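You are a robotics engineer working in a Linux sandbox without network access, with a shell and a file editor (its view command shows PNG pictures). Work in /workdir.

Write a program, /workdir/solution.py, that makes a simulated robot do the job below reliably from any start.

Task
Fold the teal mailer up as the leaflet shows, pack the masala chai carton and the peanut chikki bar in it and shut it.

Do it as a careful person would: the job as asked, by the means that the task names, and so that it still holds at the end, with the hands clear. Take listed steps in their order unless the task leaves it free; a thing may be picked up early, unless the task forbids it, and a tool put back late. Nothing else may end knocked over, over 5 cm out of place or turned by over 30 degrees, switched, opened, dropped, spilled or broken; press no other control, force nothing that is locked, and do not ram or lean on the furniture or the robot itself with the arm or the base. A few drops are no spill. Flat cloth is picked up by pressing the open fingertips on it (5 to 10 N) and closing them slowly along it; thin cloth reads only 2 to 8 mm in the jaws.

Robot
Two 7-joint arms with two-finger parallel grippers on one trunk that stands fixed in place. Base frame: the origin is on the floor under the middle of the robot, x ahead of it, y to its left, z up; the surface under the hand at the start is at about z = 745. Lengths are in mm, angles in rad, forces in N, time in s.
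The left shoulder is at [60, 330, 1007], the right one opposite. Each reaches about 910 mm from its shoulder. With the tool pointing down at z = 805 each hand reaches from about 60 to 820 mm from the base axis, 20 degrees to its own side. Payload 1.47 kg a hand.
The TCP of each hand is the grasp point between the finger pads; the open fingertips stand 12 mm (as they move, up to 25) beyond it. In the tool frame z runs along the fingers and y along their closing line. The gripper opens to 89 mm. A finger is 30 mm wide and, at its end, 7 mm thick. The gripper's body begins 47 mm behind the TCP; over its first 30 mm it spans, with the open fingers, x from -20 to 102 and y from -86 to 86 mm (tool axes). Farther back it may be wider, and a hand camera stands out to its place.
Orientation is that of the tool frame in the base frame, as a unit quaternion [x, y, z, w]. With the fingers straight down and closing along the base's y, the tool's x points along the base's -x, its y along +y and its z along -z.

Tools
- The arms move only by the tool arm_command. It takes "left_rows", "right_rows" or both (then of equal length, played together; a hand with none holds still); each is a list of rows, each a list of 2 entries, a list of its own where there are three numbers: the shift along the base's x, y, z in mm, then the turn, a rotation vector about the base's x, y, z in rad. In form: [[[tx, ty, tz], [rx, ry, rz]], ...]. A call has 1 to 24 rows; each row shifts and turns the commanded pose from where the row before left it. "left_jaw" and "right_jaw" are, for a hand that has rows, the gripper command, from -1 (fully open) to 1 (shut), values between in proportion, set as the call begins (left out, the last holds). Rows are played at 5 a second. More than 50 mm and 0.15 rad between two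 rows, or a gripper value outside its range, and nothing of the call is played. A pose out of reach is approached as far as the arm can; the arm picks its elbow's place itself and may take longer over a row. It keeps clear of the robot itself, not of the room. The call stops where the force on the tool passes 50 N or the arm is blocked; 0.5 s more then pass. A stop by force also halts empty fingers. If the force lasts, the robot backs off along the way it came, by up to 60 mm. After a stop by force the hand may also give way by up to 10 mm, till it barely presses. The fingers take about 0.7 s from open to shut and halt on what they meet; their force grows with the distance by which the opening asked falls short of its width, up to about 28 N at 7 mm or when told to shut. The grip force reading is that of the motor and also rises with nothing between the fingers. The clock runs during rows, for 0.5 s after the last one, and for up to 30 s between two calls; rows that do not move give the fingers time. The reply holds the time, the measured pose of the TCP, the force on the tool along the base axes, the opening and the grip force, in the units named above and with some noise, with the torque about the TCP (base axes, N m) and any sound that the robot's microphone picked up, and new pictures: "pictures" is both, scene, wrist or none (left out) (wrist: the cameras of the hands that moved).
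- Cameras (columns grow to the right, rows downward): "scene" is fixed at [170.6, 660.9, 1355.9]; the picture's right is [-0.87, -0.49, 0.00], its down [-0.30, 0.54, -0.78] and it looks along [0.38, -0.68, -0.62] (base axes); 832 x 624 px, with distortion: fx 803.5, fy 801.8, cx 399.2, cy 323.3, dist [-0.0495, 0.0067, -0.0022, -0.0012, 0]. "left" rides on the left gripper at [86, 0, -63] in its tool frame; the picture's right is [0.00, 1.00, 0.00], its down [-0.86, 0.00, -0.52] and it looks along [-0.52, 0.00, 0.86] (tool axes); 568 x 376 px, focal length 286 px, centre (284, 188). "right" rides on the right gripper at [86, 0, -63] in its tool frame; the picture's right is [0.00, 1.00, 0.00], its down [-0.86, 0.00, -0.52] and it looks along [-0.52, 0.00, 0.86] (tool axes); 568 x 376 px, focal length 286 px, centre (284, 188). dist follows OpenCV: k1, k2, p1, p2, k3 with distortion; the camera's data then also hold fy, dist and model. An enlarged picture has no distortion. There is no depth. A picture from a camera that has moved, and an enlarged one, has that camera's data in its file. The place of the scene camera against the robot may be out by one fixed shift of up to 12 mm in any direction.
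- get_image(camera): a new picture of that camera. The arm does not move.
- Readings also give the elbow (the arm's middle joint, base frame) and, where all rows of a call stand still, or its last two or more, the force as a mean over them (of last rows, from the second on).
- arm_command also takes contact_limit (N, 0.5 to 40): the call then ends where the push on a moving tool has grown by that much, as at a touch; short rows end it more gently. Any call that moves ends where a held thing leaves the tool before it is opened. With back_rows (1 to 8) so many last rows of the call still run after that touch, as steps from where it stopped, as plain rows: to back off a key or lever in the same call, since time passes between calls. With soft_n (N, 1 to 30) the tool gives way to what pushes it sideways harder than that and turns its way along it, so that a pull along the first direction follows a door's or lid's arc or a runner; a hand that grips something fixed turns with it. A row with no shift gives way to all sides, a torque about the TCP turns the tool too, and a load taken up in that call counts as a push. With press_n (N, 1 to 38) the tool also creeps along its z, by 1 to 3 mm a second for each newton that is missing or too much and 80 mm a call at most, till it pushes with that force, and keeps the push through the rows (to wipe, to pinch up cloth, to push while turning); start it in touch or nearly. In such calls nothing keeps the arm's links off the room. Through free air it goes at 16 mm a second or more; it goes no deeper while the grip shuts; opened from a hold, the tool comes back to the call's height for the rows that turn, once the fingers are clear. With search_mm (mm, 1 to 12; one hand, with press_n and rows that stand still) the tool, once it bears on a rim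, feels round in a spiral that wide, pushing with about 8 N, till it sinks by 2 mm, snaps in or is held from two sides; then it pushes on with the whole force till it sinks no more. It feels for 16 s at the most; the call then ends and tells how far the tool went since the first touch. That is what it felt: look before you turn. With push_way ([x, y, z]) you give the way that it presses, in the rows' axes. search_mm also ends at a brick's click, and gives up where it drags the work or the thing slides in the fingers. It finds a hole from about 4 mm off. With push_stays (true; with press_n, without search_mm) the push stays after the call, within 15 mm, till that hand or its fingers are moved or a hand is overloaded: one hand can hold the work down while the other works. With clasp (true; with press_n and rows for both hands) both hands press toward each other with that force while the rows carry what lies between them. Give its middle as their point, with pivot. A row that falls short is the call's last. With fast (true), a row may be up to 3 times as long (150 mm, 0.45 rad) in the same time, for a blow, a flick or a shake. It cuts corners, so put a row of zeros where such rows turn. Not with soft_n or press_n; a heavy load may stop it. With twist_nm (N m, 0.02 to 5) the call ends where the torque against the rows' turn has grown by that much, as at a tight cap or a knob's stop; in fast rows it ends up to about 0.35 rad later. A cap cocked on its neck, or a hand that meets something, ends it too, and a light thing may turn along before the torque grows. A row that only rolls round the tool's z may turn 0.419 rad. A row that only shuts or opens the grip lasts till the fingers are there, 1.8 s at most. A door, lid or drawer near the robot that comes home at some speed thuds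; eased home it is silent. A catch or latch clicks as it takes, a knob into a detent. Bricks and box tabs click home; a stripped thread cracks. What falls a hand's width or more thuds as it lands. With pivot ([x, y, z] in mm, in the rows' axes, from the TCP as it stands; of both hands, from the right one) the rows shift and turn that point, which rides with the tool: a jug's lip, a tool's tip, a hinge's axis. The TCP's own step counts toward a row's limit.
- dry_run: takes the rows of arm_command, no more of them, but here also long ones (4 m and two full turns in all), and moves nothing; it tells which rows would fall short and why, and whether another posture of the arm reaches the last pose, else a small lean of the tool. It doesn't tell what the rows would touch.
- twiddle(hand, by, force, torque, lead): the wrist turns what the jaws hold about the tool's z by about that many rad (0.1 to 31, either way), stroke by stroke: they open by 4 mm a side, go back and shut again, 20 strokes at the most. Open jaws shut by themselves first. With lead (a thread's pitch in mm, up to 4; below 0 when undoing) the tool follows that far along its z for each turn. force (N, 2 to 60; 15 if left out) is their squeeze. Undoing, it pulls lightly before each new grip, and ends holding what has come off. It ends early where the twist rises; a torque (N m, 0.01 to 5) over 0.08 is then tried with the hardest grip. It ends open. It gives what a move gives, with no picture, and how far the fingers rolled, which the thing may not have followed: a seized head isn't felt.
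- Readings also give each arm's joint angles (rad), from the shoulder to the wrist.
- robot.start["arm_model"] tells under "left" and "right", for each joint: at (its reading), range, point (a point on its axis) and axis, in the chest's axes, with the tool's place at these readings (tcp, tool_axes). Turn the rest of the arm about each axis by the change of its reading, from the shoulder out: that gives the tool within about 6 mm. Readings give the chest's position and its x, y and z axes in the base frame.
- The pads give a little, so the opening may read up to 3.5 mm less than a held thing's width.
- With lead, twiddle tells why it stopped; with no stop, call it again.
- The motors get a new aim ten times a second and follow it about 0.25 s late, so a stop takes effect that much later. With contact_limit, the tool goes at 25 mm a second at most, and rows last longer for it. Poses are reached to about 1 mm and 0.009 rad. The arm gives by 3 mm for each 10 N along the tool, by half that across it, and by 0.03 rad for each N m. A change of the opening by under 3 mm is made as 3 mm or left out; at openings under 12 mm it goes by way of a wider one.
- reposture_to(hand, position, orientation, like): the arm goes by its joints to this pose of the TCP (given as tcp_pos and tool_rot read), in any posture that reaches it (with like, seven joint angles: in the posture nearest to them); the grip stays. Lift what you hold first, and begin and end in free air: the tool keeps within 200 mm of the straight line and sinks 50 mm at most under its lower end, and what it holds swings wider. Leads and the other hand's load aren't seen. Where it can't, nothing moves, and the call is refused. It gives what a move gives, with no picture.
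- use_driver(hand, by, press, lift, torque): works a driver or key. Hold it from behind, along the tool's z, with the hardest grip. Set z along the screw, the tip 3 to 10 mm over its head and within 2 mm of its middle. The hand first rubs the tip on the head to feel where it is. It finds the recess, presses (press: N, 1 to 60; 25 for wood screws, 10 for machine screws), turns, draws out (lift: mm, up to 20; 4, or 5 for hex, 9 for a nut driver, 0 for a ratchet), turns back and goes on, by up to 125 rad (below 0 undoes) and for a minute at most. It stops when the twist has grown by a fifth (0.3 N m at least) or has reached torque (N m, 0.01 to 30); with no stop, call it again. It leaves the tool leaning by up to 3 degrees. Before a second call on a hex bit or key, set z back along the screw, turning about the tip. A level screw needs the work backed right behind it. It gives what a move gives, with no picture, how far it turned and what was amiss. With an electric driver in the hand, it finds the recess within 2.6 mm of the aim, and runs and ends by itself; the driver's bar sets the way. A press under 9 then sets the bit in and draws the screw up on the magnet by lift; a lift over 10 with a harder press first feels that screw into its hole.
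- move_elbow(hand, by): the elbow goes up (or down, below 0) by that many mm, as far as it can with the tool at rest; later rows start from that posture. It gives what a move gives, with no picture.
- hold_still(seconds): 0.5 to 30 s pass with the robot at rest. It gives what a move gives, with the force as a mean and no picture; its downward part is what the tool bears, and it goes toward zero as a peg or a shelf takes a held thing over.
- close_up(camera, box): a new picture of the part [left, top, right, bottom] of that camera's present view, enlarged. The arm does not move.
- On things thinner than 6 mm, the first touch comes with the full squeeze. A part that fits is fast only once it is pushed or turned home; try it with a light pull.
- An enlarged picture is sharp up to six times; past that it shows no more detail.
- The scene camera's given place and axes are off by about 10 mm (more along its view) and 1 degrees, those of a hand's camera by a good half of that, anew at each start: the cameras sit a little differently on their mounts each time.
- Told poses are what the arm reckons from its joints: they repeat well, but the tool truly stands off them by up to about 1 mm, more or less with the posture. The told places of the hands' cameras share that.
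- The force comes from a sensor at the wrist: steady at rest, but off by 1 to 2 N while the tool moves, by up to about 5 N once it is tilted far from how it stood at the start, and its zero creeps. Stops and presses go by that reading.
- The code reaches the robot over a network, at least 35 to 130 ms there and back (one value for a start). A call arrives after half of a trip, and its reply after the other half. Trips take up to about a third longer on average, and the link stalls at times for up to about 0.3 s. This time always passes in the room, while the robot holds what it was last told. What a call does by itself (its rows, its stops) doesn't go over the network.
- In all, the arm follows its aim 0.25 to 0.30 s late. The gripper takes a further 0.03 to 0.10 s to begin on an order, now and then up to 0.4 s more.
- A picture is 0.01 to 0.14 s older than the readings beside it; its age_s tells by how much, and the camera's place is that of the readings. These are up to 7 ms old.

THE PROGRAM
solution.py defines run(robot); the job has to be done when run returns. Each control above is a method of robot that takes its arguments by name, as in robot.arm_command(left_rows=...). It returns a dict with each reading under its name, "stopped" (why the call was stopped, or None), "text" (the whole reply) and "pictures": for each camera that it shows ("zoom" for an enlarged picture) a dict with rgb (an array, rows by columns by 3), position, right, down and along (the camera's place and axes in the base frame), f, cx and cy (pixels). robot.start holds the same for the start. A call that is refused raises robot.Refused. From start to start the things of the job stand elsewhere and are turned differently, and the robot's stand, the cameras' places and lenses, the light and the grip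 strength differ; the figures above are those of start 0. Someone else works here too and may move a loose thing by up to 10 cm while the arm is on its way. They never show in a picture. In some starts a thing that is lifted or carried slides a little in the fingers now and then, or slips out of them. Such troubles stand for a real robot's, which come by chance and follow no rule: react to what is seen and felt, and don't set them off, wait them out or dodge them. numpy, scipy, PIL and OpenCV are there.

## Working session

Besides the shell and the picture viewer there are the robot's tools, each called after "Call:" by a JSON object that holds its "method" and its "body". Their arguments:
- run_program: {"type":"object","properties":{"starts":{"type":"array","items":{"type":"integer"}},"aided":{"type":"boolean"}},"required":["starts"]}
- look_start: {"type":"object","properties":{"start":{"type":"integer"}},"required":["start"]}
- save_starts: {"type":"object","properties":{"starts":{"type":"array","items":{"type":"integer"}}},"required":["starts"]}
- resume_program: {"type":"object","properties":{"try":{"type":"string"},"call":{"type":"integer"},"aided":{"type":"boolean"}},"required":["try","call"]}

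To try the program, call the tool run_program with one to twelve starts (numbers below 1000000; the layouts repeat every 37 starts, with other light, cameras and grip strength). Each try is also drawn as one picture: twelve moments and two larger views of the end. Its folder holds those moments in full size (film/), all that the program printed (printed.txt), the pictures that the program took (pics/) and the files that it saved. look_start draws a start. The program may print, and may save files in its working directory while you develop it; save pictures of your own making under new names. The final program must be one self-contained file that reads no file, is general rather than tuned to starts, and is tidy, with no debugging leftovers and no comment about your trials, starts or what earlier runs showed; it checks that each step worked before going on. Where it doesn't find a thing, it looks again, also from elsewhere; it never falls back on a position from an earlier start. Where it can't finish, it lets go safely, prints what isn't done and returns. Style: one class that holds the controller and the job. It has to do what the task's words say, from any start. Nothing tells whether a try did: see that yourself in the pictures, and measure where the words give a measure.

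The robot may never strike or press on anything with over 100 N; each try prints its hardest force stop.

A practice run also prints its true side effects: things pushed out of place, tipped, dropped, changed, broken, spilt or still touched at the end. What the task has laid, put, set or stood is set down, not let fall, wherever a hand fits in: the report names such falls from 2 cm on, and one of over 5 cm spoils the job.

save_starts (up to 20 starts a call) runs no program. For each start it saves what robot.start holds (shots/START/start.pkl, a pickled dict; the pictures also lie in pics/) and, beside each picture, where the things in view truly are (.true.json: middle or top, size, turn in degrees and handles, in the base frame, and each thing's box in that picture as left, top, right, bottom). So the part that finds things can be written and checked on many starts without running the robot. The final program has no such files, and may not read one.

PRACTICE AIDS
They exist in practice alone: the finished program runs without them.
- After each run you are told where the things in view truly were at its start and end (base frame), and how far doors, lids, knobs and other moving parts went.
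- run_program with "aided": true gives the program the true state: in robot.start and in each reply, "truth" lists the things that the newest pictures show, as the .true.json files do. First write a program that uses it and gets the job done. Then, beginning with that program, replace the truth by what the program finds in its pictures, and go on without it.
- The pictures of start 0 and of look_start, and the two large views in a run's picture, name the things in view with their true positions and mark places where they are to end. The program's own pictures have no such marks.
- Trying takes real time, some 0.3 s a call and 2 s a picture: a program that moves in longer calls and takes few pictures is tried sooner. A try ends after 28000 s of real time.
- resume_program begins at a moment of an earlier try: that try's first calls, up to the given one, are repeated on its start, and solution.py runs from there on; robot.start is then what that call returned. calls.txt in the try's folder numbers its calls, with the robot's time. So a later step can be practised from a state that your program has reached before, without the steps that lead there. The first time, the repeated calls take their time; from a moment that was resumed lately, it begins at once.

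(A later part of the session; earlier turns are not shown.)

```bash
cd /workdir; cat lib.py; head -30 runs/050_start11/printed.txt
```

```text
import numpy as np, cv2, pickle, time
from scipy.spatial.transform import Rotation as Rot
np.set_printoptions(precision=1,suppress=True,linewidth=200)
L,R='left','right'
HANDS=(L,R)
rad=np.radians
def vec(*a): return np.array(a,float)
def unit(v): v=np.asarray(v,float); return v/np.linalg.norm(v)
def sind(a): return np.sin(rad(a))
def cosd(a): return np.cos(rad(a))
def wrap(a): return (a+180)%360-180
def rot(v): return Rot.from_rotvec(np.asarray(v,float)).as_matrix()
def rz(a): return rot([0,0,rad(a)])
def tiplen(w): return np.sqrt(55**2-(w/2-9)**2)-29.9
def tool(az,lx,ly): return rot(rad([-ly,lx,0]))@rz(az)@np.diag([1.,-1,-1])
def wall(a,r,x=0,sg=-1): return vec(x,sg*(56.5+r*cosd(a)+1.4*sind(a)),1.4+r*sind(a)-1.4*cosd(a))
SHORT={'front wall':'F','back wall':'B','lid':'lid','tuck flap':'flap'}
for sd in HANDS:
    for k,v in {'outer wall':'O','wall top':'T','inner wall':'I','front ear':'fe','back ear':'be','lid wing':'w'}.items(): SHORT[sd+' '+k]=sd[0]+v
class Stop(Exception): pass
def run(robot):
    c=Ctl(robot)
    try: job(c)
    except Stop: c.look(); c.say('STOP',L); c.say('STOP',R)
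class Ctl:
    def __init__(s,robot):
        s.r=robot; s.t0=time.time(); s.T={}; s.note(robot.start); s.look(); s.frame()
        s.w={h:s.last[h+'_opening'] for h in HANDS}
        s.cmd={h:s.measured(h) for h in HANDS}; s.loose={h:True for h in HANDS}
    def note(s,r):
        s.last={**getattr(s,'last',{}),**r}; s.now=[]
        with open('q.txt','a') as f: print(s.last['clock'],*[x for h in HANDS for k in ('_joint angles','_tcp_pos','_tool_rot') for x in s.last[h+k]],file=f)
        for t in r.get('truth',[]): s.T[t['name']]=t; s.now.append(t['name'])
    def frame(s):
        m=s.T['teal mailer']; s.o=vec(*m['centre'][:2],745); s.yaw=m['yaw']
        piv={'F':(0,-56.5),'B':(0,56.5),'rO':(93.4,0),'lO':(-93.4,0)}; flat=lambda k:abs(s.ang(k))<3
        if flat('B'): piv.update(rbe=(90,88.7),lbe=(-90,88.7),lid=(0,119.8),rw=(82.3,172.7),lw=(-82.3,172.7),flap=(0,229.4))
        if flat('F'): piv.update(rfe=(90,-88.7),lfe=(-90,-88.7))
        for k,g in(('r',1),('l',-1)):
            if flat(k+'O'): piv.update({k+'T':(156.3*g,0),k+'I':(163.1*g,0)})
        pairs=[(complex(*piv[SHORT[n[12:]]]),complex(*s.T[n]['pivot'][:2])) for n in s.now if SHORT.get(n[12:]) in piv]+[(0,complex(*m['centre'][:2]))]
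        a,b=np.array(pairs).T; z=np.exp(1j*rad(s.yaw))*150**2+((b-b.mean())*np.conj(a-a.mean())).sum(); z/=abs(z); o=b.mean()-z*a.mean()
        s.o=vec(o.real,o.imag,745); s.yaw=np.degrees(np.angle(z))
        s.M=rz(s.yaw)
    def measured(s,h):
        p=vec(*s.last[h+'_tcp_pos']); Q=Rot.from_quat(s.last[h+'_tool_rot']).as_matrix()
        up=-Q[:,2]; n=np.hypot(*up[:2]); lean=up[:2]/max(n,1e-9)*np.degrees(np.arctan2(n,up[2]))
        x=rot(rad([-lean[1],lean[0],0])).T@Q[:,0]
        az=np.degrees(np.arctan2(x[1],x[0]))
        fore=p+200*up-s.last[h+'_elbow']
        guess=np.degrees(np.arctan2(fore[1],fore[0])+s.last[h+'_joint angles'][6]*(1 if h==L else -1))
        return np.r_[p,guess+wrap(az-guess),lean]
    def P(s,h,tip,az,lean=(0,0),ref=(0,0),w=None):
        w=s.w[h] if w is None else w
        az=az+wrap(s.yaw+90)-90; lean=s.M[:2,:2]@vec(*lean)
        return np.r_[s.o+s.M@vec(*tip)-tool(az,*lean)@vec(*ref,tiplen(w)),az,lean]
    def pt(s,h,ref=(0,0)):
        m=s.measured(h); return s.M.T@(m[:3]+tool(*m[3:])@vec(*ref,tiplen(max(0,s.last[h+'_opening'])))-s.o)
    def force(s,h): return s.M.T@vec(*s.last[h+'_wrist_force'])
    def send(s,rows,jaw={},**kw):
        for h,w in jaw.items(): kw[h+'_jaw']=float(np.clip(1-2*w/88.9,-1,1)); s.w[h]=w
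        s.note(s.r.arm_command(**{h+'_rows':[[list(map(float,d)),list(map(float,t))] for d,t in v] for h,v in rows.items()},**kw))
        extra=[l[:170] for l in s.last['text'].split('\n') if not l.startswith(('clock','left_','right_','chest','stops so far')) and 'joints allow' not in l and 'as was asked' not in l]
        if extra: print('   !',extra)
        if 'would meet' in s.last['text'] or 'passed its limit' in s.last['text']: raise Stop()
        if s.last['stopped'] or 'out of reach' in s.last['text'] or 'press_n' in kw:
            for h in rows: s.cmd[h]=s.measured(h); s.loose[h]=True
        return s.last['stopped']
    def move(s,paths,step=45,astep=8,jaw={},dwell=0,**kw):
        rows={h:[] for h in paths}
        for h in paths:
            if s.loose[h] and np.linalg.norm(s.force(h))<1.2: s.cmd[h]=s.measured(h); s.loose[h]=False
        for i in range(max(map(len,paths.values()))):
            goal={h:v[min(i,len(v)-1)] for h,v in paths.items()}
            k=int(np.ceil(max(max(1,np.linalg.norm((g-s.cmd[h])[:3])/step,np.linalg.norm((g-s.cmd[h])[3:])/astep) for h,g in goal.items())))
            for h,g in goal.items():
                q=np.linspace(s.cmd[h],g,k+1); s.cmd[h]=g
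                rows[h]+=[(b[:3]-a[:3],Rot.from_matrix(tool(*b[3:])@tool(*a[3:]).T).as_rotvec()) for a,b in zip(q,q[1:])]
        for h in rows: rows[h]+=[(np.zeros(3),np.zeros(3))]*dwell
        n=len(rows[h]); pics=kw.pop('pictures',None)
        for i in range(0,n,24):
            if pics and i+24>=n: kw['pictures']=pics
            if s.send({h:v[i:i+24] for h,v in rows.items()},jaw,**kw): break
        return s.last['stopped']
    def go(s,h,tips,az,lean=(0,0),ref=(0,0),w=None,**kw):
        if w is not None: kw['jaw']={h:w}
        return s.move({h:[s.P(h,t,az,lean,ref,w) for t in np.atleast_2d(tips)]},**kw)
    def by(s,h,*ds,**kw):
        if s.loose[h] and np.linalg.norm(s.force(h))<1.2: s.cmd[h]=s.measured(h); s.loose[h]=False
        return s.move({h:[s.cmd[h]+np.r_[s.M@vec(*d),0,0,0] for d in ds]},**kw)
    def press(s,h,n,way,rows=6,ds=(),**kw):
        z=np.zeros(3)
        return s.send({h:[(z,z)]*rows+[(s.M@vec(*d),z) for d in ds]},press_n=n,push_way=list(map(float,s.M@unit(way))),**kw)
    def jaw(s,h,w,n=2,**kw): return s.send({h:[(np.zeros(3),np.zeros(3))]*n},{h:w},**kw)
    def hold(s,h,n=30,side=(0,0)):
        r=s.measured(h)[:3]-[60,330 if h==L else -330,0]; r[2]=0
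        s.way=s.M.T@(-0.35*unit(r)-[0,0,1])+vec(*side,0)
        s.press(h,n,s.way,8,push_stays=True)
    def lift(s,h,d=25):
        up=-12*getattr(s,'way',vec(-0.2,-0.28,-1))
        s.cmd[h]=s.measured(h); s.loose[h]=False; s.by(h,up,up+(0,0,d)); s.loose[h]=True
    def wait(s,t): s.note(s.r.hold_still(seconds=t))
    def look(s,cam='scene'): s.note(s.r.get_image(camera=cam))
    def angles(s):
        return ' '.join(f"{SHORT[n[12:]]}={s.T[n]['now']:.0f}" for n in sorted(s.now) if n[12:] in SHORT and abs(s.T[n]['now'])>0.6)
    def say(s,tag,h=None,ref=(0,0)):
        m=s.T['teal mailer']
        print(tag,f"t={s.last['clock']}",f"{h[0]}:{s.pt(h,(ref[0],ref[1]*(1 if h==R else -1)))} F{s.force(h)} w{s.last[h+'_opening']}" if h else '','|',s.angles(),'|',(s.M.T@(vec(*m['centre'])-s.o))[:2],round(m['yaw']-s.yaw),m['tilt'] or '')
    def ang(s,k):
        for n,v in SHORT.items():
            if v==k: return s.T.get('teal mailer '+n,{}).get('now',0)
    def fk(s,h,q):
        m=s.r.start['arm_model'][h] if 'arm_model' in s.r.start else pickle.loads(MODEL)[h]
        Q,t=np.eye(3),np.zeros(3); pts,axs=[],[]
        for p,a,d in zip(m['point'],m['axis'],q-vec(*m['at'])):
            pts.append(Q@p+t); axs.append(Q@a); turn=rot(axs[-1]*d)
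            Q,t=turn@Q,turn@(t-pts[-1])+pts[-1]
        p=Q@m['tcp']+t
        J=np.array([np.r_[np.cross(a,p-o),200*a] for a,o in zip(axs,pts)]).T
        return p+s.last['chest position'],Q@np.array(m['tool_axes']).T,J
    def ik(s,h,g):
        sg=-1 if h==L else 1
        az=np.degrees(np.arctan2(g[1]+330*sg,g[0]-60))
        q=vec(sg*rad(az),0,0,1.7,0,1.4,sg*rad(az-g[3]))
        for _ in range(40):
            p,Q,J=s.fk(h,q); e=np.r_[g[:3]-p,200*Rot.from_matrix(tool(*g[3:])@Q.T).as_rotvec()]
            J[:,2]=0; d=J.T@np.linalg.solve(J@J.T+25*np.eye(6),e); q+=d*min(1,0.4/np.abs(d).max())
        return q,np.linalg.norm(e)
    def repose(s,h,g):
        q,e=s.ik(h,g)
        s.note(s.r.reposture_to(hand=h,position=list(map(float,g[:3])),orientation=list(map(float,Rot.from_matrix(tool(*g[3:])).as_quat())),like=list(map(float,q))))
        print('repose',np.round(q,2).tolist(),round(e,1),s.last[h+'_joint angles'],s.last['clock'])
        s.cmd[h]=s.measured(h); s.loose[h]=True
repose [0.45, -0.54, 0.0, 2.48, 0.0, 1.2, 0.52] 0.0 [0.429, -0.534, 0.014, 2.473, 0.01, 1.203, 0.508] 284.3
repose [0.29, -0.22, 0.0, 2.22, -0.0, 1.14, -0.13] 0.0 [0.286, -0.223, 0.002, 2.222, -0.002, 1.143, -0.131] 287.4
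top t=293.8 l:[-86.2 -42.8  66. ] F[-0.6 -7.3 21.1] w0.0 | B=89 F=90 lw=1 lO=90 lT=93 lid=1 rbe=90 rfe=90 rI=86 rw=-1 rO=90 rT=93 | [0.2 0. ] 0 
flap t=306.6 r:[ 31.2  -4.5 149.4] F[0.3 0.5 3.5] w0.0 | B=91 F=90 lw=-22 lO=90 lT=93 lid=40 rbe=90 rfe=90 rI=87 rw=-1 rO=90 rT=93 | [-0.5  3. ] 1 
rel t=309.8 r:[189.2  30.1 239.5] F[ 0.1 -0.8  0.3] w0.0 | B=91 F=90 lw=-9 lO=90 lT=93 lid=21 rbe=90 rfe=90 rI=87 rw=-1 rO=90 rT=93 | [ 5.5 -8.9] -7 
wing t=315.2 r:[ 95.3   7.8 108.5] F[1.6 0.9 1.7] w0.0 | B=91 F=90 lw=-9 lO=90 lT=93 lid=30 rbe=90 rfe=90 rI=87 rw=6 rO=90 rT=93 | [  7.  -14.7] -11 
wing t=322.1 r:[ 54.4  49.  111.4] F[ 4.1 -5.6  9. ] w0.0 | B=87 F=90 lw=-23 lO=90 lT=93 lid=49 rbe=90 rfe=90 rI=87 rw=6 rO=90 rT=93 | [-1.5  6.8] -1 
rel t=325.3 r:[170.5 -19.7 139. ] F[ 0.  -0.5 -0.1] w0.0 | B=91 F=90 lw=-11 lO=90 lT=93 lid=27 rbe=90 rfe=90 rI=87 rw=2 rO=90 rT=92 | [  8.  -10.4] -11 
top t=336.4 r:[106.  -52.2  47.4] F[ 2.6 -2.2  8. ] w0.0 | B=90 F=90 lbe=90 lI=86 lw=-15 lO=90 lT=93 lid=70 rbe=90 rI=83 rw=-9 rO=90 rT=96 | [-0.   0.2] 0 6
wing t=341.2 l:[-94.4   6.9 108.9] F[-1.5 -1.   1.2] w0.0 | F=90 lbe=90 lI=86 lw=-18 lO=90 lT=93 lid=76 rbe=90 rI=83 rw=-14 rO=90 rT=96 flap=1 | [-13.9   3.6] 0 19
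wing t=348.1 l:[-56.5  54.4 112.4] F[-3.9  1.3  2.1] w0.0 | F=90 lbe=90 lI=86 lw=-23 lO=90 lT=93 rbe=90 rI=84 rw=-20 rO=90 rT=96 flap=1 | [21.8 34.9] -12 19
rel t=351.2 l:[-169.5  -19.9  140. ] F[ 0.1 -0.4  0.4] w0.0 | F=90 lbe=90 lI=86 lw=-21 lO=90 lT=93 lid=80 rbe=90 rI=84 rw=-18 rO=90 rT=95 flap=1 | [ 7.7 12.9] 1 18
cage t=354.8 l:[-24.2  26.1 152.4] F[0.4 0.3 0.7] w88.0 | F=90 lbe=90 lI=86 lw=-21 lO=90 lT=93 lid=80 rbe=90 rI=84 rw=-18 rO=90 rT=95 flap=1 | [ 7.7 12.9] 1 18
52 t=357.1 l:[-24.3 -35.6 104.2] F[0.8 0.2 1.2] w88.3 | B=91 F=90 lbe=90 lI=86 lw=-24 lO=90 lT=93 lid=84 rw=-22 rO=90 rT=96 flap=1 | [9.8 7.2] 6 10
w76 t=358.2 l:[-24.4 -29.7 104.3] F[ 0.5 -0.   0.6] w76.3 | B=91 F=90 lbe=90 lI=86 lw=-24 lO=90 lT=93 lid=84 rw=-22 rO=90 rT=96 flap=1 | [10.6  8.4] 5 10
w64 t=359.2 l:[-25.1 -23.7 104.2] F[0.6 0.2 0.6] w64.3 | B=91 F=90 lbe=90 lI=86 lw=-24 lO=90 lT=93 lid=84 rw=-22 rO=90 rT=96 flap=1 | [10.6  8.4] 5 10
w54 t=360.2 l:[-24.2 -18.7 104. ] F[0.6 0.2 0.4] w54.4 | B=91 F=90 lbe=90 lI=86 lw=-24 lO=90 lT=93 lid=84 rw=-21 rO=90 rT=96 flap=1 | [10.6  8.4] 5 10
w46 t=361.1 l:[-25.  -14.5 104.1] F[0.4 0.2 0.6] w46.4 | B=91 F=90 lbe=90 lI=86 lw=-24 lO=90 lT=93 lid=84 rw=-21 rO=90 rT=96 flap=1 | [10.6  8.4] 5 10
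70 t=363.0 l:[-24.5 -23.4  80.6] F[0.7 0.4 0.8] w46.4 | B=91 F=90 lbe=90 lfe=90 lI=86 lw=-26 lO=90 lT=93 lid=88 rw=-24 rO=89 rT=96 flap=1 | [20.2  6.1] 8 1
w58 t=364.5 l:[-24.5 -30.2  78.8] F[0.6 0.4 0.5] w58.3 | B=91 F=90 lbe=90 lfe=90 lI=86 lw=-26 lO=90 lT=93 lid=88 rw=-24 rO=89 rT=96 flap=1 | [20.4  5.1] 8 1
w70 t=365.5 l:[-24.1 -37.2  81.6] F[0.4 0.4 0.7] w70.3 | B=91 F=90 lbe=90 lfe=90 lI=86 lw=-26 lO=90 lT=93 lid=88 rw=-24 rO=89 rT=96 flap=1 | [20.4  5.1] 8 1
w80 t=366.5 l:[-24. -42.  86.] F[0.5 0.2 0.6] w80.4 | B=91 F=90 lbe=90 lI=86 lw=-26 lO=90 lT=93 lid=88 rw=-24 rO=89 rT=96 flap=1 | [20.4  5.1] 8 1
91 t=369.2 l:[-24.1 -54.6  66.2] F[-0.4 -0.6  3.9] w80.4 | B=91 F=90 lbe=90 lfe=90 lI=86 lw=-27 lO=90 lT=93 lid=89 rw=-24 rO=89 rT=96 flap=2 | [21.4  5.3] 8 
up t=371.2 l:[-24.3 -55.4 115. ] F[0.5 0.2 0.8] w80.4 | B=91 F=90 lbe=90 lfe=90 lI=86 lw=-27 lO=90 lT=93 lid=89 rw=-24 rO=89 rT=96 flap=1 | [21.4  5.3] 8 1
end t=379.9  | F=90 lbe=90 lfe=90 lI=86 lw=-16 lO=90 lT=93 lid=71 rw=-14 rO=90 rT=95 flap=1 | [22.2  6.5] 7 
```

```bash
cd /workdir; cat steps.py; sed -n '/^def job/,$p' runs/050_start11/solution.py
```

```text
HAND={1:R,-1:L}
def S(c,g,tip,az,lean=(0,0),ref=(0,0),w=None):
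    return c.P(HAND[g],(tip[0]*g,tip[1],tip[2]),az if g>0 else 180-az,(lean[0]*g,lean[1]),(ref[0],ref[1]*g),w)
def path(c,g,*ws,w=None,**kw):
    if w is not None: kw['jaw']={HAND[g]:w}
    return c.move({HAND[g]:[S(c,g,*x,w=w) for x in ws]},**kw)
def hold(c,g,xy,az,lean,ref=(0,0),via=(),n=30):
    path(c,g,*via,((*xy,6),az,lean,ref),w=0); c.hold(HAND[g],n)
HEEL=(-14.7,0); TOE=(14.7,0)
PAD=(0,4)
def front(c,g):
    h,o=HAND[g],HAND[-g]; ln=(0,-30)
    c.repose(o,S(c,-g,(200,0,250),90)); c.repose(h,S(c,g,(150,-100,250),260))
    c.move({o:[S(c,-g,(40,30,100),90,(33,0),PAD,0),S(c,-g,(15,30,6),90,(33,0),PAD,0)],h:[S(c,g,(25,-128,60),270,ln,HEEL,0)]},jaw={o:0,h:0})
    c.press(o,8,(0,0,-1),6); c.say('down',o,PAD)
    for _ in range(4):
        path(c,g,((25,-128,20),270,ln,HEEL))
        hit=path(c,g,((25,-128,-10),270,ln,HEEL),step=3,contact_limit=3); c.say('probe',h,HEEL)
        z=c.pt(h,HEEL)[2]; path(c,g,((25,-128,28),270,ln,HEEL))
        d=33+np.clip(z*1.73,0,26) if hit else 25
        k=int(d//10)+1; c.press(o,8,(0,0,-1),1,[(0,-d/k,0)]*k); c.say('drag',o,PAD); c.look(o); c.frame()
        if z<13: break
    c.hold(o,26); c.look(o); c.frame(); c.say('hold',o,PAD)
    dn=vec(0,0.5,-0.866)
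    path(c,g,((25,-128,25),270,ln,HEEL),((25,-128,-26),270,ln,HEEL),((25,-108,-26),270,ln,HEEL),*[(wall(a,63,25)+dn*b,270,ln,HEEL) for a,b in [(0,23),(8,22),(16,20),(28,18),(42,16),(60,13)]],step=25); c.say('up',h,HEEL)
    path(c,g,*[(wall(a,r,25),270,(0,-l),HEEL) for a,r,l in [(75,51,28),(90,52,25),(110,53,20),(125,53,15),(140,53,12),(150,53,10)]],dwell=25); c.say('150',h,HEEL)
    path(c,g,*[(wall(a,53,25),270,(0,-8),HEEL) for a in (125,100,70)],((25,-110,100),270),((130,-80,110),225,(15,0))); c.say('rel',h,HEEL)
def grip(c,g,x=45,z=24):
    h=HAND[g]
    path(c,g,*[((x+30,-61,80),180,(30,0))]*4,((x,-59,z),180,(30,0)),w=40,dwell=1)
    path(c,g,((x,-56.5,z),180,(30,0)),w=0,dwell=3,pictures='wrist'); c.say('grip',h); c.frame()
def ungrip(c,g,x=45):
    c.jaw(HAND[g],30); path(c,g,((x+35,-57,85),180,(30,0)))
def swing(c,g,tip,R3,az=180,lean=(30,0)):
    h=HAND[g]; p=S(c,g,tip,az,lean); Q=c.M@R3@c.M.T@tool(*p[3:])
    up=-Q[:,2]; n=np.hypot(*up[:2]); ln=up[:2]/max(n,1e-9)*np.degrees(np.arctan2(n,up[2]))
    x=rot(rad([-ln[1],ln[0],0])).T@Q[:,0]; a=np.degrees(np.arctan2(x[1],x[0]))
    return np.r_[c.o+c.M@(vec(*tip)*[g,1,1])-Q@[0,0,tiplen(c.w[h])],p[3]+wrap(a-p[3]),ln]
def back(c,g):
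    h,o=HAND[g],HAND[-g]; ref=TOE
    c.lift(o,3); path(c,-g,((70,88,30),90,(33,0),PAD))
    grip(c,g)
    hold(c,-g,(70,88),90,(33,0),PAD,n=22); c.look(h); c.frame(); c.say('hold',o,PAD)
    def at(t):
        l=0.72*t
        return swing(c,g,(45,56.5-113*cosd(t)+22.6*sind(l),1.4+113*sind(t)+22.6*cosd(l)),rot([-rad(l),0,0]))
    c.move({h:[at(t) for t in (0,10,20,30,40,50,60)]},dwell=20); c.say('raised',h)
    c.move({h:[at(t) for t in (50,40,30)]}); c.say('30',h)
    c.lift(o,20); path(c,-g,((170,88,60),90,(33,0),PAD))
    c.move({h:[at(t) for t in (20,10,0)]}); c.say('low',h)
def back2(c,g):
    h,o=HAND[g],HAND[-g]; ref=TOE
    hold(c,-g,(162,10),90,(33,0),PAD,[((170,20,40),90,(33,0),PAD)],30); c.say('hold',o,PAD)
    ungrip(c,g); c.look(h); c.frame(); c.say('rel',h)
    path(c,g,((180,60,90),225,(28,0)),((170,215,70),270,(25,0),ref),((108,228,50),270,(25,0),ref),((100,225,15),270,(25,0),ref),w=0)
    path(c,g,*[(wall(a,r,103-dz*0.47,1)-[0,0,dz],270,(l,0),ref) for a,r,dz,l in [(20,158,40,25),(27,157,36,25),(35,156,32,27),(45,156,27,30),(60,156,22,30)]],step=25); c.say('60',h,ref)
    path(c,g,(wall(75,157,93,1)-[0,0,22],270,(30,0),ref),*[(wall(a,r,x,1),270,(32,0),ref) for a,r,x in [(90,132,98),(105,128,98),(120,120,90),(130,100,76),(138,75,68),(142,58,62),(147,54,60)]],step=25,dwell=45,pictures='scene'); c.say('146',h,ref)
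    path(c,g,*[(wall(a,r,x,1),270,(32,0),ref) for a,r,x in [(140,60,64),(134,80,70),(128,100,80),(118,122,95),(100,128,100),(85,130,103),(68,130,108)]],((200,110,130),270,(32,0)),((200,0,130),270,(20,0)),step=25,pictures='scene'); c.say('rel',h,ref)
def ear(c,g,e):
    def at(phi,z,lean,rho=39):
        u=vec(cosd(phi),-e*sind(phi),0); n=vec(-sind(phi),-e*cosd(phi),0)
        p=vec(90,e*(56.5+0.15*z),z)+rho*u-1.4*n
        return (p-vec(5*np.clip(4*n[0],-1,1),14.7*np.clip(3*n[1],-1,1),0),270,lean)
    if e>0:
        path(c,g,((190,20,80),270,(35,-8)),((185,115,55),270,(52,-8)),((170,120,40),270,(52,-10)),((131,120,30),270,(54,-14)),((131,100,30),270,(54,-18)),w=0)
        ws=[((130,60,29),270,(54,-18)),((127,36,26),270,(53,-18)),((121,25,22),270,(50,-15)),((114,16,20),270,(46,-12)),((97,8,15),270,(33,-10)),at(115,12,(20,-8)),at(140,10,(12,-8)),at(163,9,(10,-8))]
    else:
        path(c,g,((175,-40,90),270,(15,0)),((170,-104,60),270,(15,0)),((160,-106,24),270,(15,0)),((126,-106,20),270,(15,0)),at(-20,18,(15,0)),w=0)
        ws=[at(15,16,(15,0)),at(45,16,(15,0)),at(70,16,(12,0)),at(90,16,(10,0)),at(115,14,(10,0)),at(140,11,(10,0)),at(163,10,(10,0))]
    path(c,g,*ws,step=12,astep=4,dwell=15); c.look(); c.say('ear',HAND[g])
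    path(c,g,at(140,12,(10,-3)),at(115,16,(12,-3)),at(90,22,(15,-3)),((125,0,50),270,(20,-3)),((150,0,85),270,(20,0)),step=25); c.look(); c.say('rel',HAND[g])
def upright(c,g):
    path(c,g,((200,40,130),270,(32,0)),((195,135,130),270,(32,0)),((110,135,130),270,(32,0)),*[(wall(a,130,100,1),270,(32,0),TOE) for a in (65,80,97)],step=35,dwell=3); c.look(); c.say('push',HAND[g])
    path(c,g,(wall(72,130,100,1),270,(32,0),TOE),((200,115,130),270,(32,0)),((215,0,110),270,(35,0))); c.look(); c.say('upright',HAND[g])
def firm(c,paths,**kw):
    for _ in range(3):
        r=c.move(paths,**kw)
        if not r or 'held thing' not in r: return r
        paths={h:v[-1:] for h,v in paths.items()}
def side(c,g,piv=200,tilt=9,x=45):
    h,o=HAND[g],HAND[-g]
    def roll(t): t*=tilt; return S(c,-g,(piv-(piv-x)*cosd(t)+24*sind(t),-56.5,(piv-x)*sind(t)+24*cosd(t)),180,(30+t,0))
    T=lambda X,z,l,ref=(0,0),w=None:S(c,g,(X,-3,z),270,(l,0),ref,w)
    c.move({h:[T(240,80,45),T(250,65,45),T(238,28,45)],o:[roll(0),roll(1)]},dwell=1); c.look(o); c.say('rolled',h)
    c.move({h:[T(212,28,45),T(210,30,45),T(206,35,45),T(199,42,45)],o:[roll(1),roll(.67),roll(.33),roll(0)]},step=8); c.look(o); c.say('under',h)
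    arc=lambda a,r:(93.4+r*cosd(a)+1.4*sind(a),1.4+r*sind(a))
    c.move({h:[T(*arc(a,r),l,(0,4)) for a,r,l in [(32,108,45),(45,108,42),(60,110,35),(75,112,28)]]},step=20); c.look(o); c.say('75',h)
    W=46; B=(0,W/2+4)
    c.move({h:[T(*arc(77,112),25,B,W)]},jaw={h:W},step=12); c.look(o); c.say('open',h,B)
    c.move({h:[T(X,z,l,B) for X,z,l in [(95,113,20),(80,112,18),(62,100,15),(52,84,10),(48,66,6)]]},step=10); c.look(o); c.say('over',h,B)
    lock(c,g)
def lock(c,g):
    h,o=HAND[g],HAND[-g]; W=46; B=(0,W/2+4)
    T=lambda X,z,l,ref=(0,0),w=None:S(c,g,(X,-3,z),270,(l,0),ref,w)
    firm(c,{h:[T(X,z,l,B) for X,z,l in [(47,52,3),(46,38,0)]]},step=7); c.look(o); c.say('down',h,B)
    for w,z in [(38,28),(32,16),(32,8),(20,8),(0,8)]:
        firm(c,{h:[T(95.3-max(w,10)/2,z,0,(0,0),max(w,10))]},jaw={h:w},step=6,dwell=2 if w else 8); c.look(o); c.say(f'w{w}',h)
    T=lambda X,Y,z,l,w=None:S(c,g,(X,Y,z),270,(0,-l),(0,0),w)
    c.jaw(h,16)
    firm(c,{h:[T(89,-3,12,0),T(89,8,20,15),T(89,22,25,30)]},step=12,dwell=1); c.look(o); c.say('lean',h)
    c.press(h,7,(0,0,-1),6); c.say('press',h)
    z=[(np.zeros(3),np.zeros(3))]
    c.send({h:z*4},{h:0},press_n=7,push_way=[0,0,-1]); c.say('shut',h)
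    c.send({h:z*3},{h:16},press_n=12,push_way=[0,0,-1]); c.say('open',h)
    c.press(h,36,(0,0,-1),10); ok='click' in c.last['text']; c.look(o); c.say('press',h)
    c.by(h,(0,-3,10)); firm(c,{h:[T(89,0,80,20),T(100,-10,110,5)]},jaw={h:26}); c.look(o); c.look(); c.say('rel',h)
    if c.ang('lr'[g>0]+'O')<85: raise Stop()
def swap(c,g):
    c.lift(HAND[g],30); path(c,g,((190,-20,110),135,(30,0)),((130,-61,110),180,(30,0))); grip(c,g)
def middle(c,g,x=68):
    hold(c,g,(x,-3),180,(30,0),HEEL,[((x+50,-3,90),180,(30,0),HEEL)]*3,28); c.look(HAND[g]); c.frame(); c.say('hold',HAND[g],HEEL)
def zoom(c,h,p,half=45):
    c.look(h); k=c.last['pictures'][h]
    d=c.o+c.M@vec(*p)-k['position']; z=d@k['along']; u=k['cx']+k['f']*(d@k['right'])/z; v=k['cy']+k['f']*(d@k['down'])/z
    c.r.close_up(camera=h,box=[int(u-half*1.5),int(v-half),int(u+half*1.5),int(v+half)])

def pack(c,g,name,X):
    h=HAND[g]; c.look(); c.look(h); c.frame(); t=c.T[name]; W=min(t['size'][:2]); p=c.M.T@(vec(*t['centre'])-c.o)*[g,1,1]
    a=t['yaw']-c.yaw+(90 if t['size'][0]<t['size'][1] else 0); a=a if g>0 else 180-a; az=110+(a-110)%180
    path(c,g,((p[0],p[1],130),az),((p[0],p[1],60),az),((p[0],p[1],4),az),w=W+25,dwell=1)
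    path(c,g,((p[0],p[1],4),az),w=W-4,dwell=3); c.say('grip',h); print(c.last[h+'_grasp_force'])
    path(c,g,((p[0],p[1],105),az),((p[0],p[1],110),az),((150,-10,110),270),((X,-5,105),270),((X,-5,100),270),((X,-5,14),270),dwell=1); c.say('over',h)
    path(c,g,((X,-5,3),270),step=3,contact_limit=4); c.say('down',h)
    c.jaw(h,W+8); path(c,g,((X,-5,100),270),((X,-5,105),270),((170,-10,130),225,(15,0)),pictures='wrist'); c.say('packed',h); print(c.M.T@(vec(*c.T[name]['centre'])-c.o),c.T[name]['yaw']-c.yaw)
def top(c,g,y=-15):
    h=HAND[g]
    path(c,g,((170,-30,130),90,(15,0),HEEL),((120,-30,110),0,(15,0),HEEL),((87,y-10,85),0,(15,0),HEEL),((87,y,72),0,(15,0),HEEL),w=0,dwell=1)
    c.press(h,20,(0,0,-1),8,push_stays=True); c.look(h); c.frame(); c.say('top',h,HEEL)
def onlid(a,s,f=0,r=0,t=1.4): return vec(56.5-s*sind(a)-r*sind(a+f)+t*cosd(a+f),64.7+s*cosd(a)+r*cosd(a+f)+t*sind(a+f))
def flap(c,g,end=120):
    h=HAND[g]; at=lambda f,a=12,r=45:((45,*(onlid(a,109.6,f,r)+[4.2*np.clip(3*cosd(a+f),-1,1),0])),0,(20,0),TOE)
    path(c,g,((170,-10,200),90,(20,0)),((150,20,265),0,(20,0)),((45,85,260),0,(20,0),TOE),((45,85,215),0,(20,0),TOE),w=0)
    path(c,g,*[at(f) for f in (0,20,40,60,80,100,end)],step=15,dwell=15); c.look(); c.say('flap',h)
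    path(c,g,*[at(f,12,50) for f in (100,80,60)],((45,10,250),0,(20,0)),((190,30,240),0,(30,0))); c.look(); c.say('rel',h)
def wing(c,g,end=175):
    h=HAND[g]
    def at(phi,lean,a=5,rho=40):
        y,z=onlid(a,55,t=0)
        return ((82.3+rho*cosd(phi)+1.4*sind(phi),y-rho*sind(phi)+1.4*cosd(phi)+4.2*np.clip(3*cosd(phi),-1,1),z),0,lean,HEEL)
    path(c,g,((190,80,160),0,(45,0)),((160,85,125),0,(45,0),HEEL),((122,85,120),0,(45,0),HEEL),w=0)
    path(c,g,*[at(p,(45,0),10) for p in (0,25,50,70,90)],step=12); c.look(); c.say('wing',h)
    path(c,g,at(115,(45,-8)),at(140,(42,-16),2),at(160,(40,-22),0),at(end,(40,-24),-3),step=12,dwell=20); c.look(); c.say('wing',h)
    path(c,g,at(150,(42,-20)),at(120,(45,-10)),at(90,(45,0)),at(60,(45,0),rho=50),((170,-20,140),0,(35,0)),step=20); c.look(); c.say('rel',h)
def shut(c,g,X=25):
    h=HAND[g]
    def at(a,s,w,l=0,dy=0,dz=0): return S(c,g,(X,*(onlid(a,s)+[dy,dz])),0,(0,-l),(0,-w/2),w)
    path(c,g,((150,0,250),0,(10,0)),w=88)
    c.move({h:[at(0,88,88,dy=12,dz=100),at(0,88,88,dy=12,dz=95),at(0,88,88,dy=12)]},dwell=1); c.look(); c.say('cage',h)
    c.move({h:[at(a,s,88) for a,s in [(5,88),(20,84),(35,76),(45,68),(52,62)]]},step=15,pictures='wrist'); c.look(); c.say('52',h)
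    for w in (76,64,54,46):
        firm(c,{h:[at(52,62,w)]},jaw={h:w},dwell=1,pictures='wrist'); c.say(f'w{w}',h)
    firm(c,{h:[at(a,62,46,a-52) for a in (58,64,70)]},step=5,pictures='wrist'); c.say('70',h)
    for w,l in ((58,12),(70,6),(80,0)):
        firm(c,{h:[at(72,62,w,l)]},jaw={h:w},dwell=1,pictures='wrist'); c.say(f'w{w}',h)
    firm(c,{h:[at(a,s,80) for a,s in [(78,66),(84,70),(91,72)]]},step=5,dwell=5,pictures='wrist'); c.say('91',h)
    c.move({h:[at(91,72,80,dz=50)]},dwell=5,pictures='both'); c.say('up',h)
def job(c):
    c.look(R); c.frame(); g=1
    c.move({HAND[k]:[S(c,k,(210,-20,220),200)] for k in (1,-1)})
    for k in (1,-1): c.repose(HAND[k],S(c,k,(210,-20,220),100))
    top(c,-g); flap(c,g); wing(c,g)
    c.way=vec(0,0,-1); c.lift(L,20); path(c,-g,((180,-15,130),0,(25,0)))
    top(c,g,-28); wing(c,-g)
    shut(c,-g)
    c.lift(R,20); path(c,g,((180,-15,130),0,(25,0))); c.wait(5); c.look(); c.say('end')
```

```bash
cd /workdir; ls runs/050_start11 runs/050_start11/film runs/049_start11/film; ls runs/050_start11/pics | head -30; cat mont.py; cat mk.sh
```

```text
runs/049_start11/film:
00_94s.png
01_107s.png
02_124s.png
03_140s.png
04_156s.png
05_176s.png
06_190s.png
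07_203s.png
08_226s.png
09_248s.png
10_253s.png
11_280s.png

runs/050_start11:
calls.txt
film
film.png
pics
printed.txt
q.txt
solution.py

runs/050_start11/film:
00_176s.png
01_198s.png
02_222s.png
03_248s.png
04_277s.png
05_299s.png
06_315s.png
07_325s.png
08_348s.png
09_355s.png
10_371s.png
11_380s.png
226_right.json
226_right.png
227_scene.json
227_scene.png
228_right.json
228_right.png
234_left.json
234_left.png
239_scene.json
239_scene.png
241_scene.json
241_scene.png
244_scene.json
244_scene.png
247_scene.json
247_scene.png
249_scene.json
249_scene.png
255_right.json
255_right.png
258_scene.json
258_scene.png
261_scene.json
261_scene.png
263_scene.json
263_scene.png
266_scene.json
266_scene.png
267_left.json
267_left.png
import sys
from PIL import Image
ims=[Image.open(f).convert('RGB') for f in sys.argv[1:]]
H=min(500,max(i.height for i in ims)); ims=[i.resize((i.width*H//i.height,H)) for i in ims]
rows=[[]]
for i in ims:
    if sum(j.width for j in rows[-1])+i.width>1750: rows.append([])
    rows[-1].append(i)
o=Image.new('RGB',(max(sum(j.width for j in r) for r in rows),H*len(rows)))
for k,r in enumerate(rows):
    x=0
    for i in r: o.paste(i,(x,k*H)); x+=i.width
o.save('v/a.png')
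#!/bin/bash
cat lib.py steps.py - > solution.py
```

```bash
cd /workdir; python3 mont.py runs/050_start11/film/05_299s.png runs/050_start11/pics/239_scene.png runs/050_start11/pics/241_scene.png runs/050_start11/pics/234_left.png
```

```text
(no output)
```

View /workdir/v/a.png

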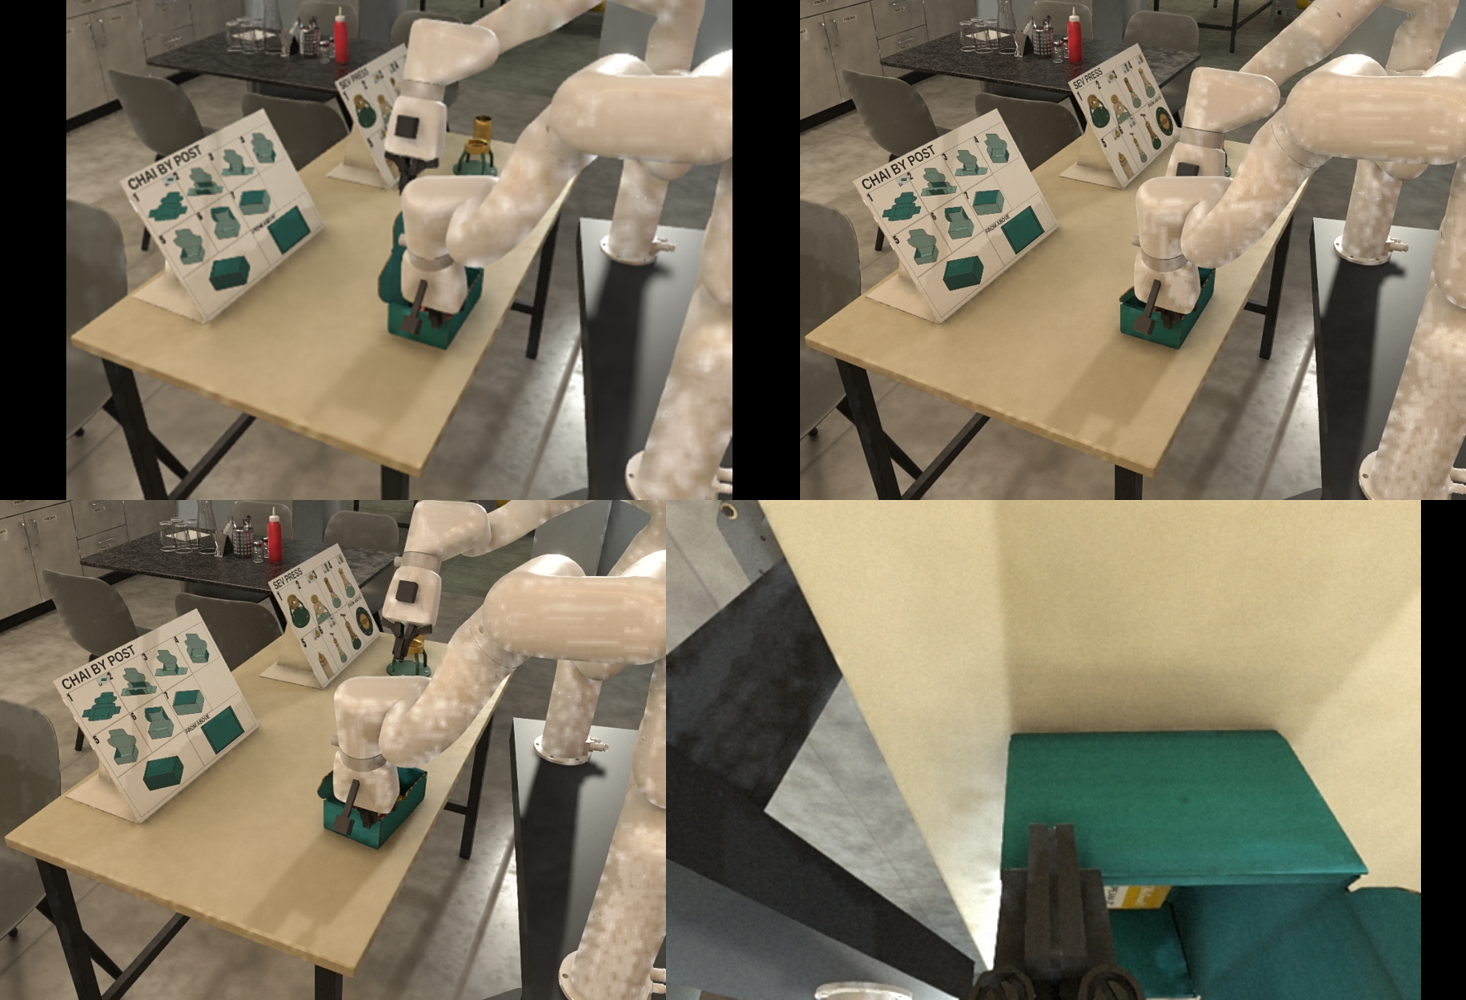

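```bash
cd /workdir; head -12 runs/050_start11/q.txt | cut -d' ' -f1,9-11,23-25; sed -n '186,200p' runs/050_start11/calls.txt | cut -c1-220; tail -5 runs/049_start11/printed.txt; python3 - <<'E'
import json,glob
for f in ['shots/11/pics/000_scene.true.json']:
    d=json.load(open(f))
    for t in (d if isinstance(d,list) else d.get('things',d)):
        if not t['name'].startswith('teal mailer '): print(t)
E
```

```text
280.5 479.3 173.1 895.3 395.1 -166.4 896.8
280.5 479.3 173.1 895.3 395.1 -166.4 896.8
280.5 479.3 173.1 895.3 395.1 -166.4 896.8
282.1 449.7 216.1 986.2 348.3 -191.9 987.2
284.3 449.7 215.3 986.4 347.9 -192.2 987.6
287.4 449.6 215.0 986.0 347.8 -192.3 987.7
291.6 430.6 113.8 836.9 348.0 -192.3 987.8
293.8 431.6 113.4 830.5 347.6 -192.2 987.9
293.8 431.6 113.4 830.5 347.6 -192.2 987.9
299.2 431.8 113.4 830.5 519.9 -61.0 987.9
304.6 433.7 113.4 830.9 432.9 -38.0 917.3
306.6 433.7 113.4 830.9 432.9 -38.0 917.3
186 275.0 s arm_command
187 276.5 s arm_command
188 277.7 s arm_command
189 280.5 s arm_command
190 280.5 s get_image
191 280.6 s get_image
192 282.1 s arm_command
193 284.3 s reposture_to
194 287.4 s reposture_to
195 291.6 s arm_command
196 293.8 s arm_command
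197 293.8 s get_image
198 299.2 s arm_command
199 304.6 s arm_command
200 306.6 s arm_command
16.7
over t=275.0 r:[35.4 -6.1 14.9] F[-0.1  0.3 -0.8] w42.0 | B=89 F=90 lfe=90 lI=86 lw=1 lT=93 lid=1 rfe=90 rI=86 rw=-1 rO=90 rT=93 | [0.3 0.4] 0 
down t=276.5 r:[35.2 -4.9  8.1] F[0.3 0.5 3.1] w42.0 | B=89 F=90 lfe=90 lI=86 lw=1 lO=90 lT=93 lid=1 rfe=90 rI=86 rO=90 rT=93 | [ 0.5 -0.6] 0 
packed t=280.5 r:[170.5 -10.3 129.7] F[ 0.1 -0.2  0. ] w50.4 | F=90 lfe=90 lI=86 lw=1 lO=90 lT=93 lid=1 rfe=90 rI=86 rw=-1 rO=90 rT=93 | [3.4 0.1] 0 
[36.9 -6.  11. ] -0.013709216378899214
{'name': 'teal mailer', 'centre': [475.0, -18.0, 746.0], 'size': [186.0, 113.0, 3.0], 'yaw': -109.0, 'tilt': 0, 'foot_top_z': [745.0, 748.0], 'box': [384, 343, 505, 428]}
{'name': 'masala chai carton', 'centre': [479.0, 277.0, 755.0], 'size': [50.0, 80.0, 20.0], 'yaw': -63.0, 'tilt': 0, 'foot_top_z': [745.0, 765.0], 'box': [370, 487, 441, 537]}
{'name': 'peanut chikki bar', 'centre': [570.0, -272.0, 753.0], 'size': [42.0, 80.0, 17.0], 'yaw': -136.0, 'tilt': 0, 'foot_top_z': [745.0, 762.0], 'box': [397, 276, 439, 308]}
{'name': 'brass sev die', 'centre': [458.0, -519.0, 767.0], 'size': [51.0, 51.0, 4.0], 'yaw': -13.0, 'tilt': 0, 'foot_top_z': [765.0, 769.0], 'box': [502, 230, 507, 238]}
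{'name': 'die rest', 'centre': [414.0, -509.0, 755.0], 'size': [44.0, 170.0, 20.0], 'yaw': -103.0, 'tilt': 0, 'foot_top_z': [745.0, 765.0], 'box': [496, 237, 559, 259]}
{'name': 'steel gathiya die', 'centre': [369.0, -498.0, 767.0], 'size': [51.0, 51.0, 4.0], 'yaw': -13.0, 'tilt': 0, 'foot_top_z': [765.0, 769.0], 'box': [524, 235, 551, 248]}
```

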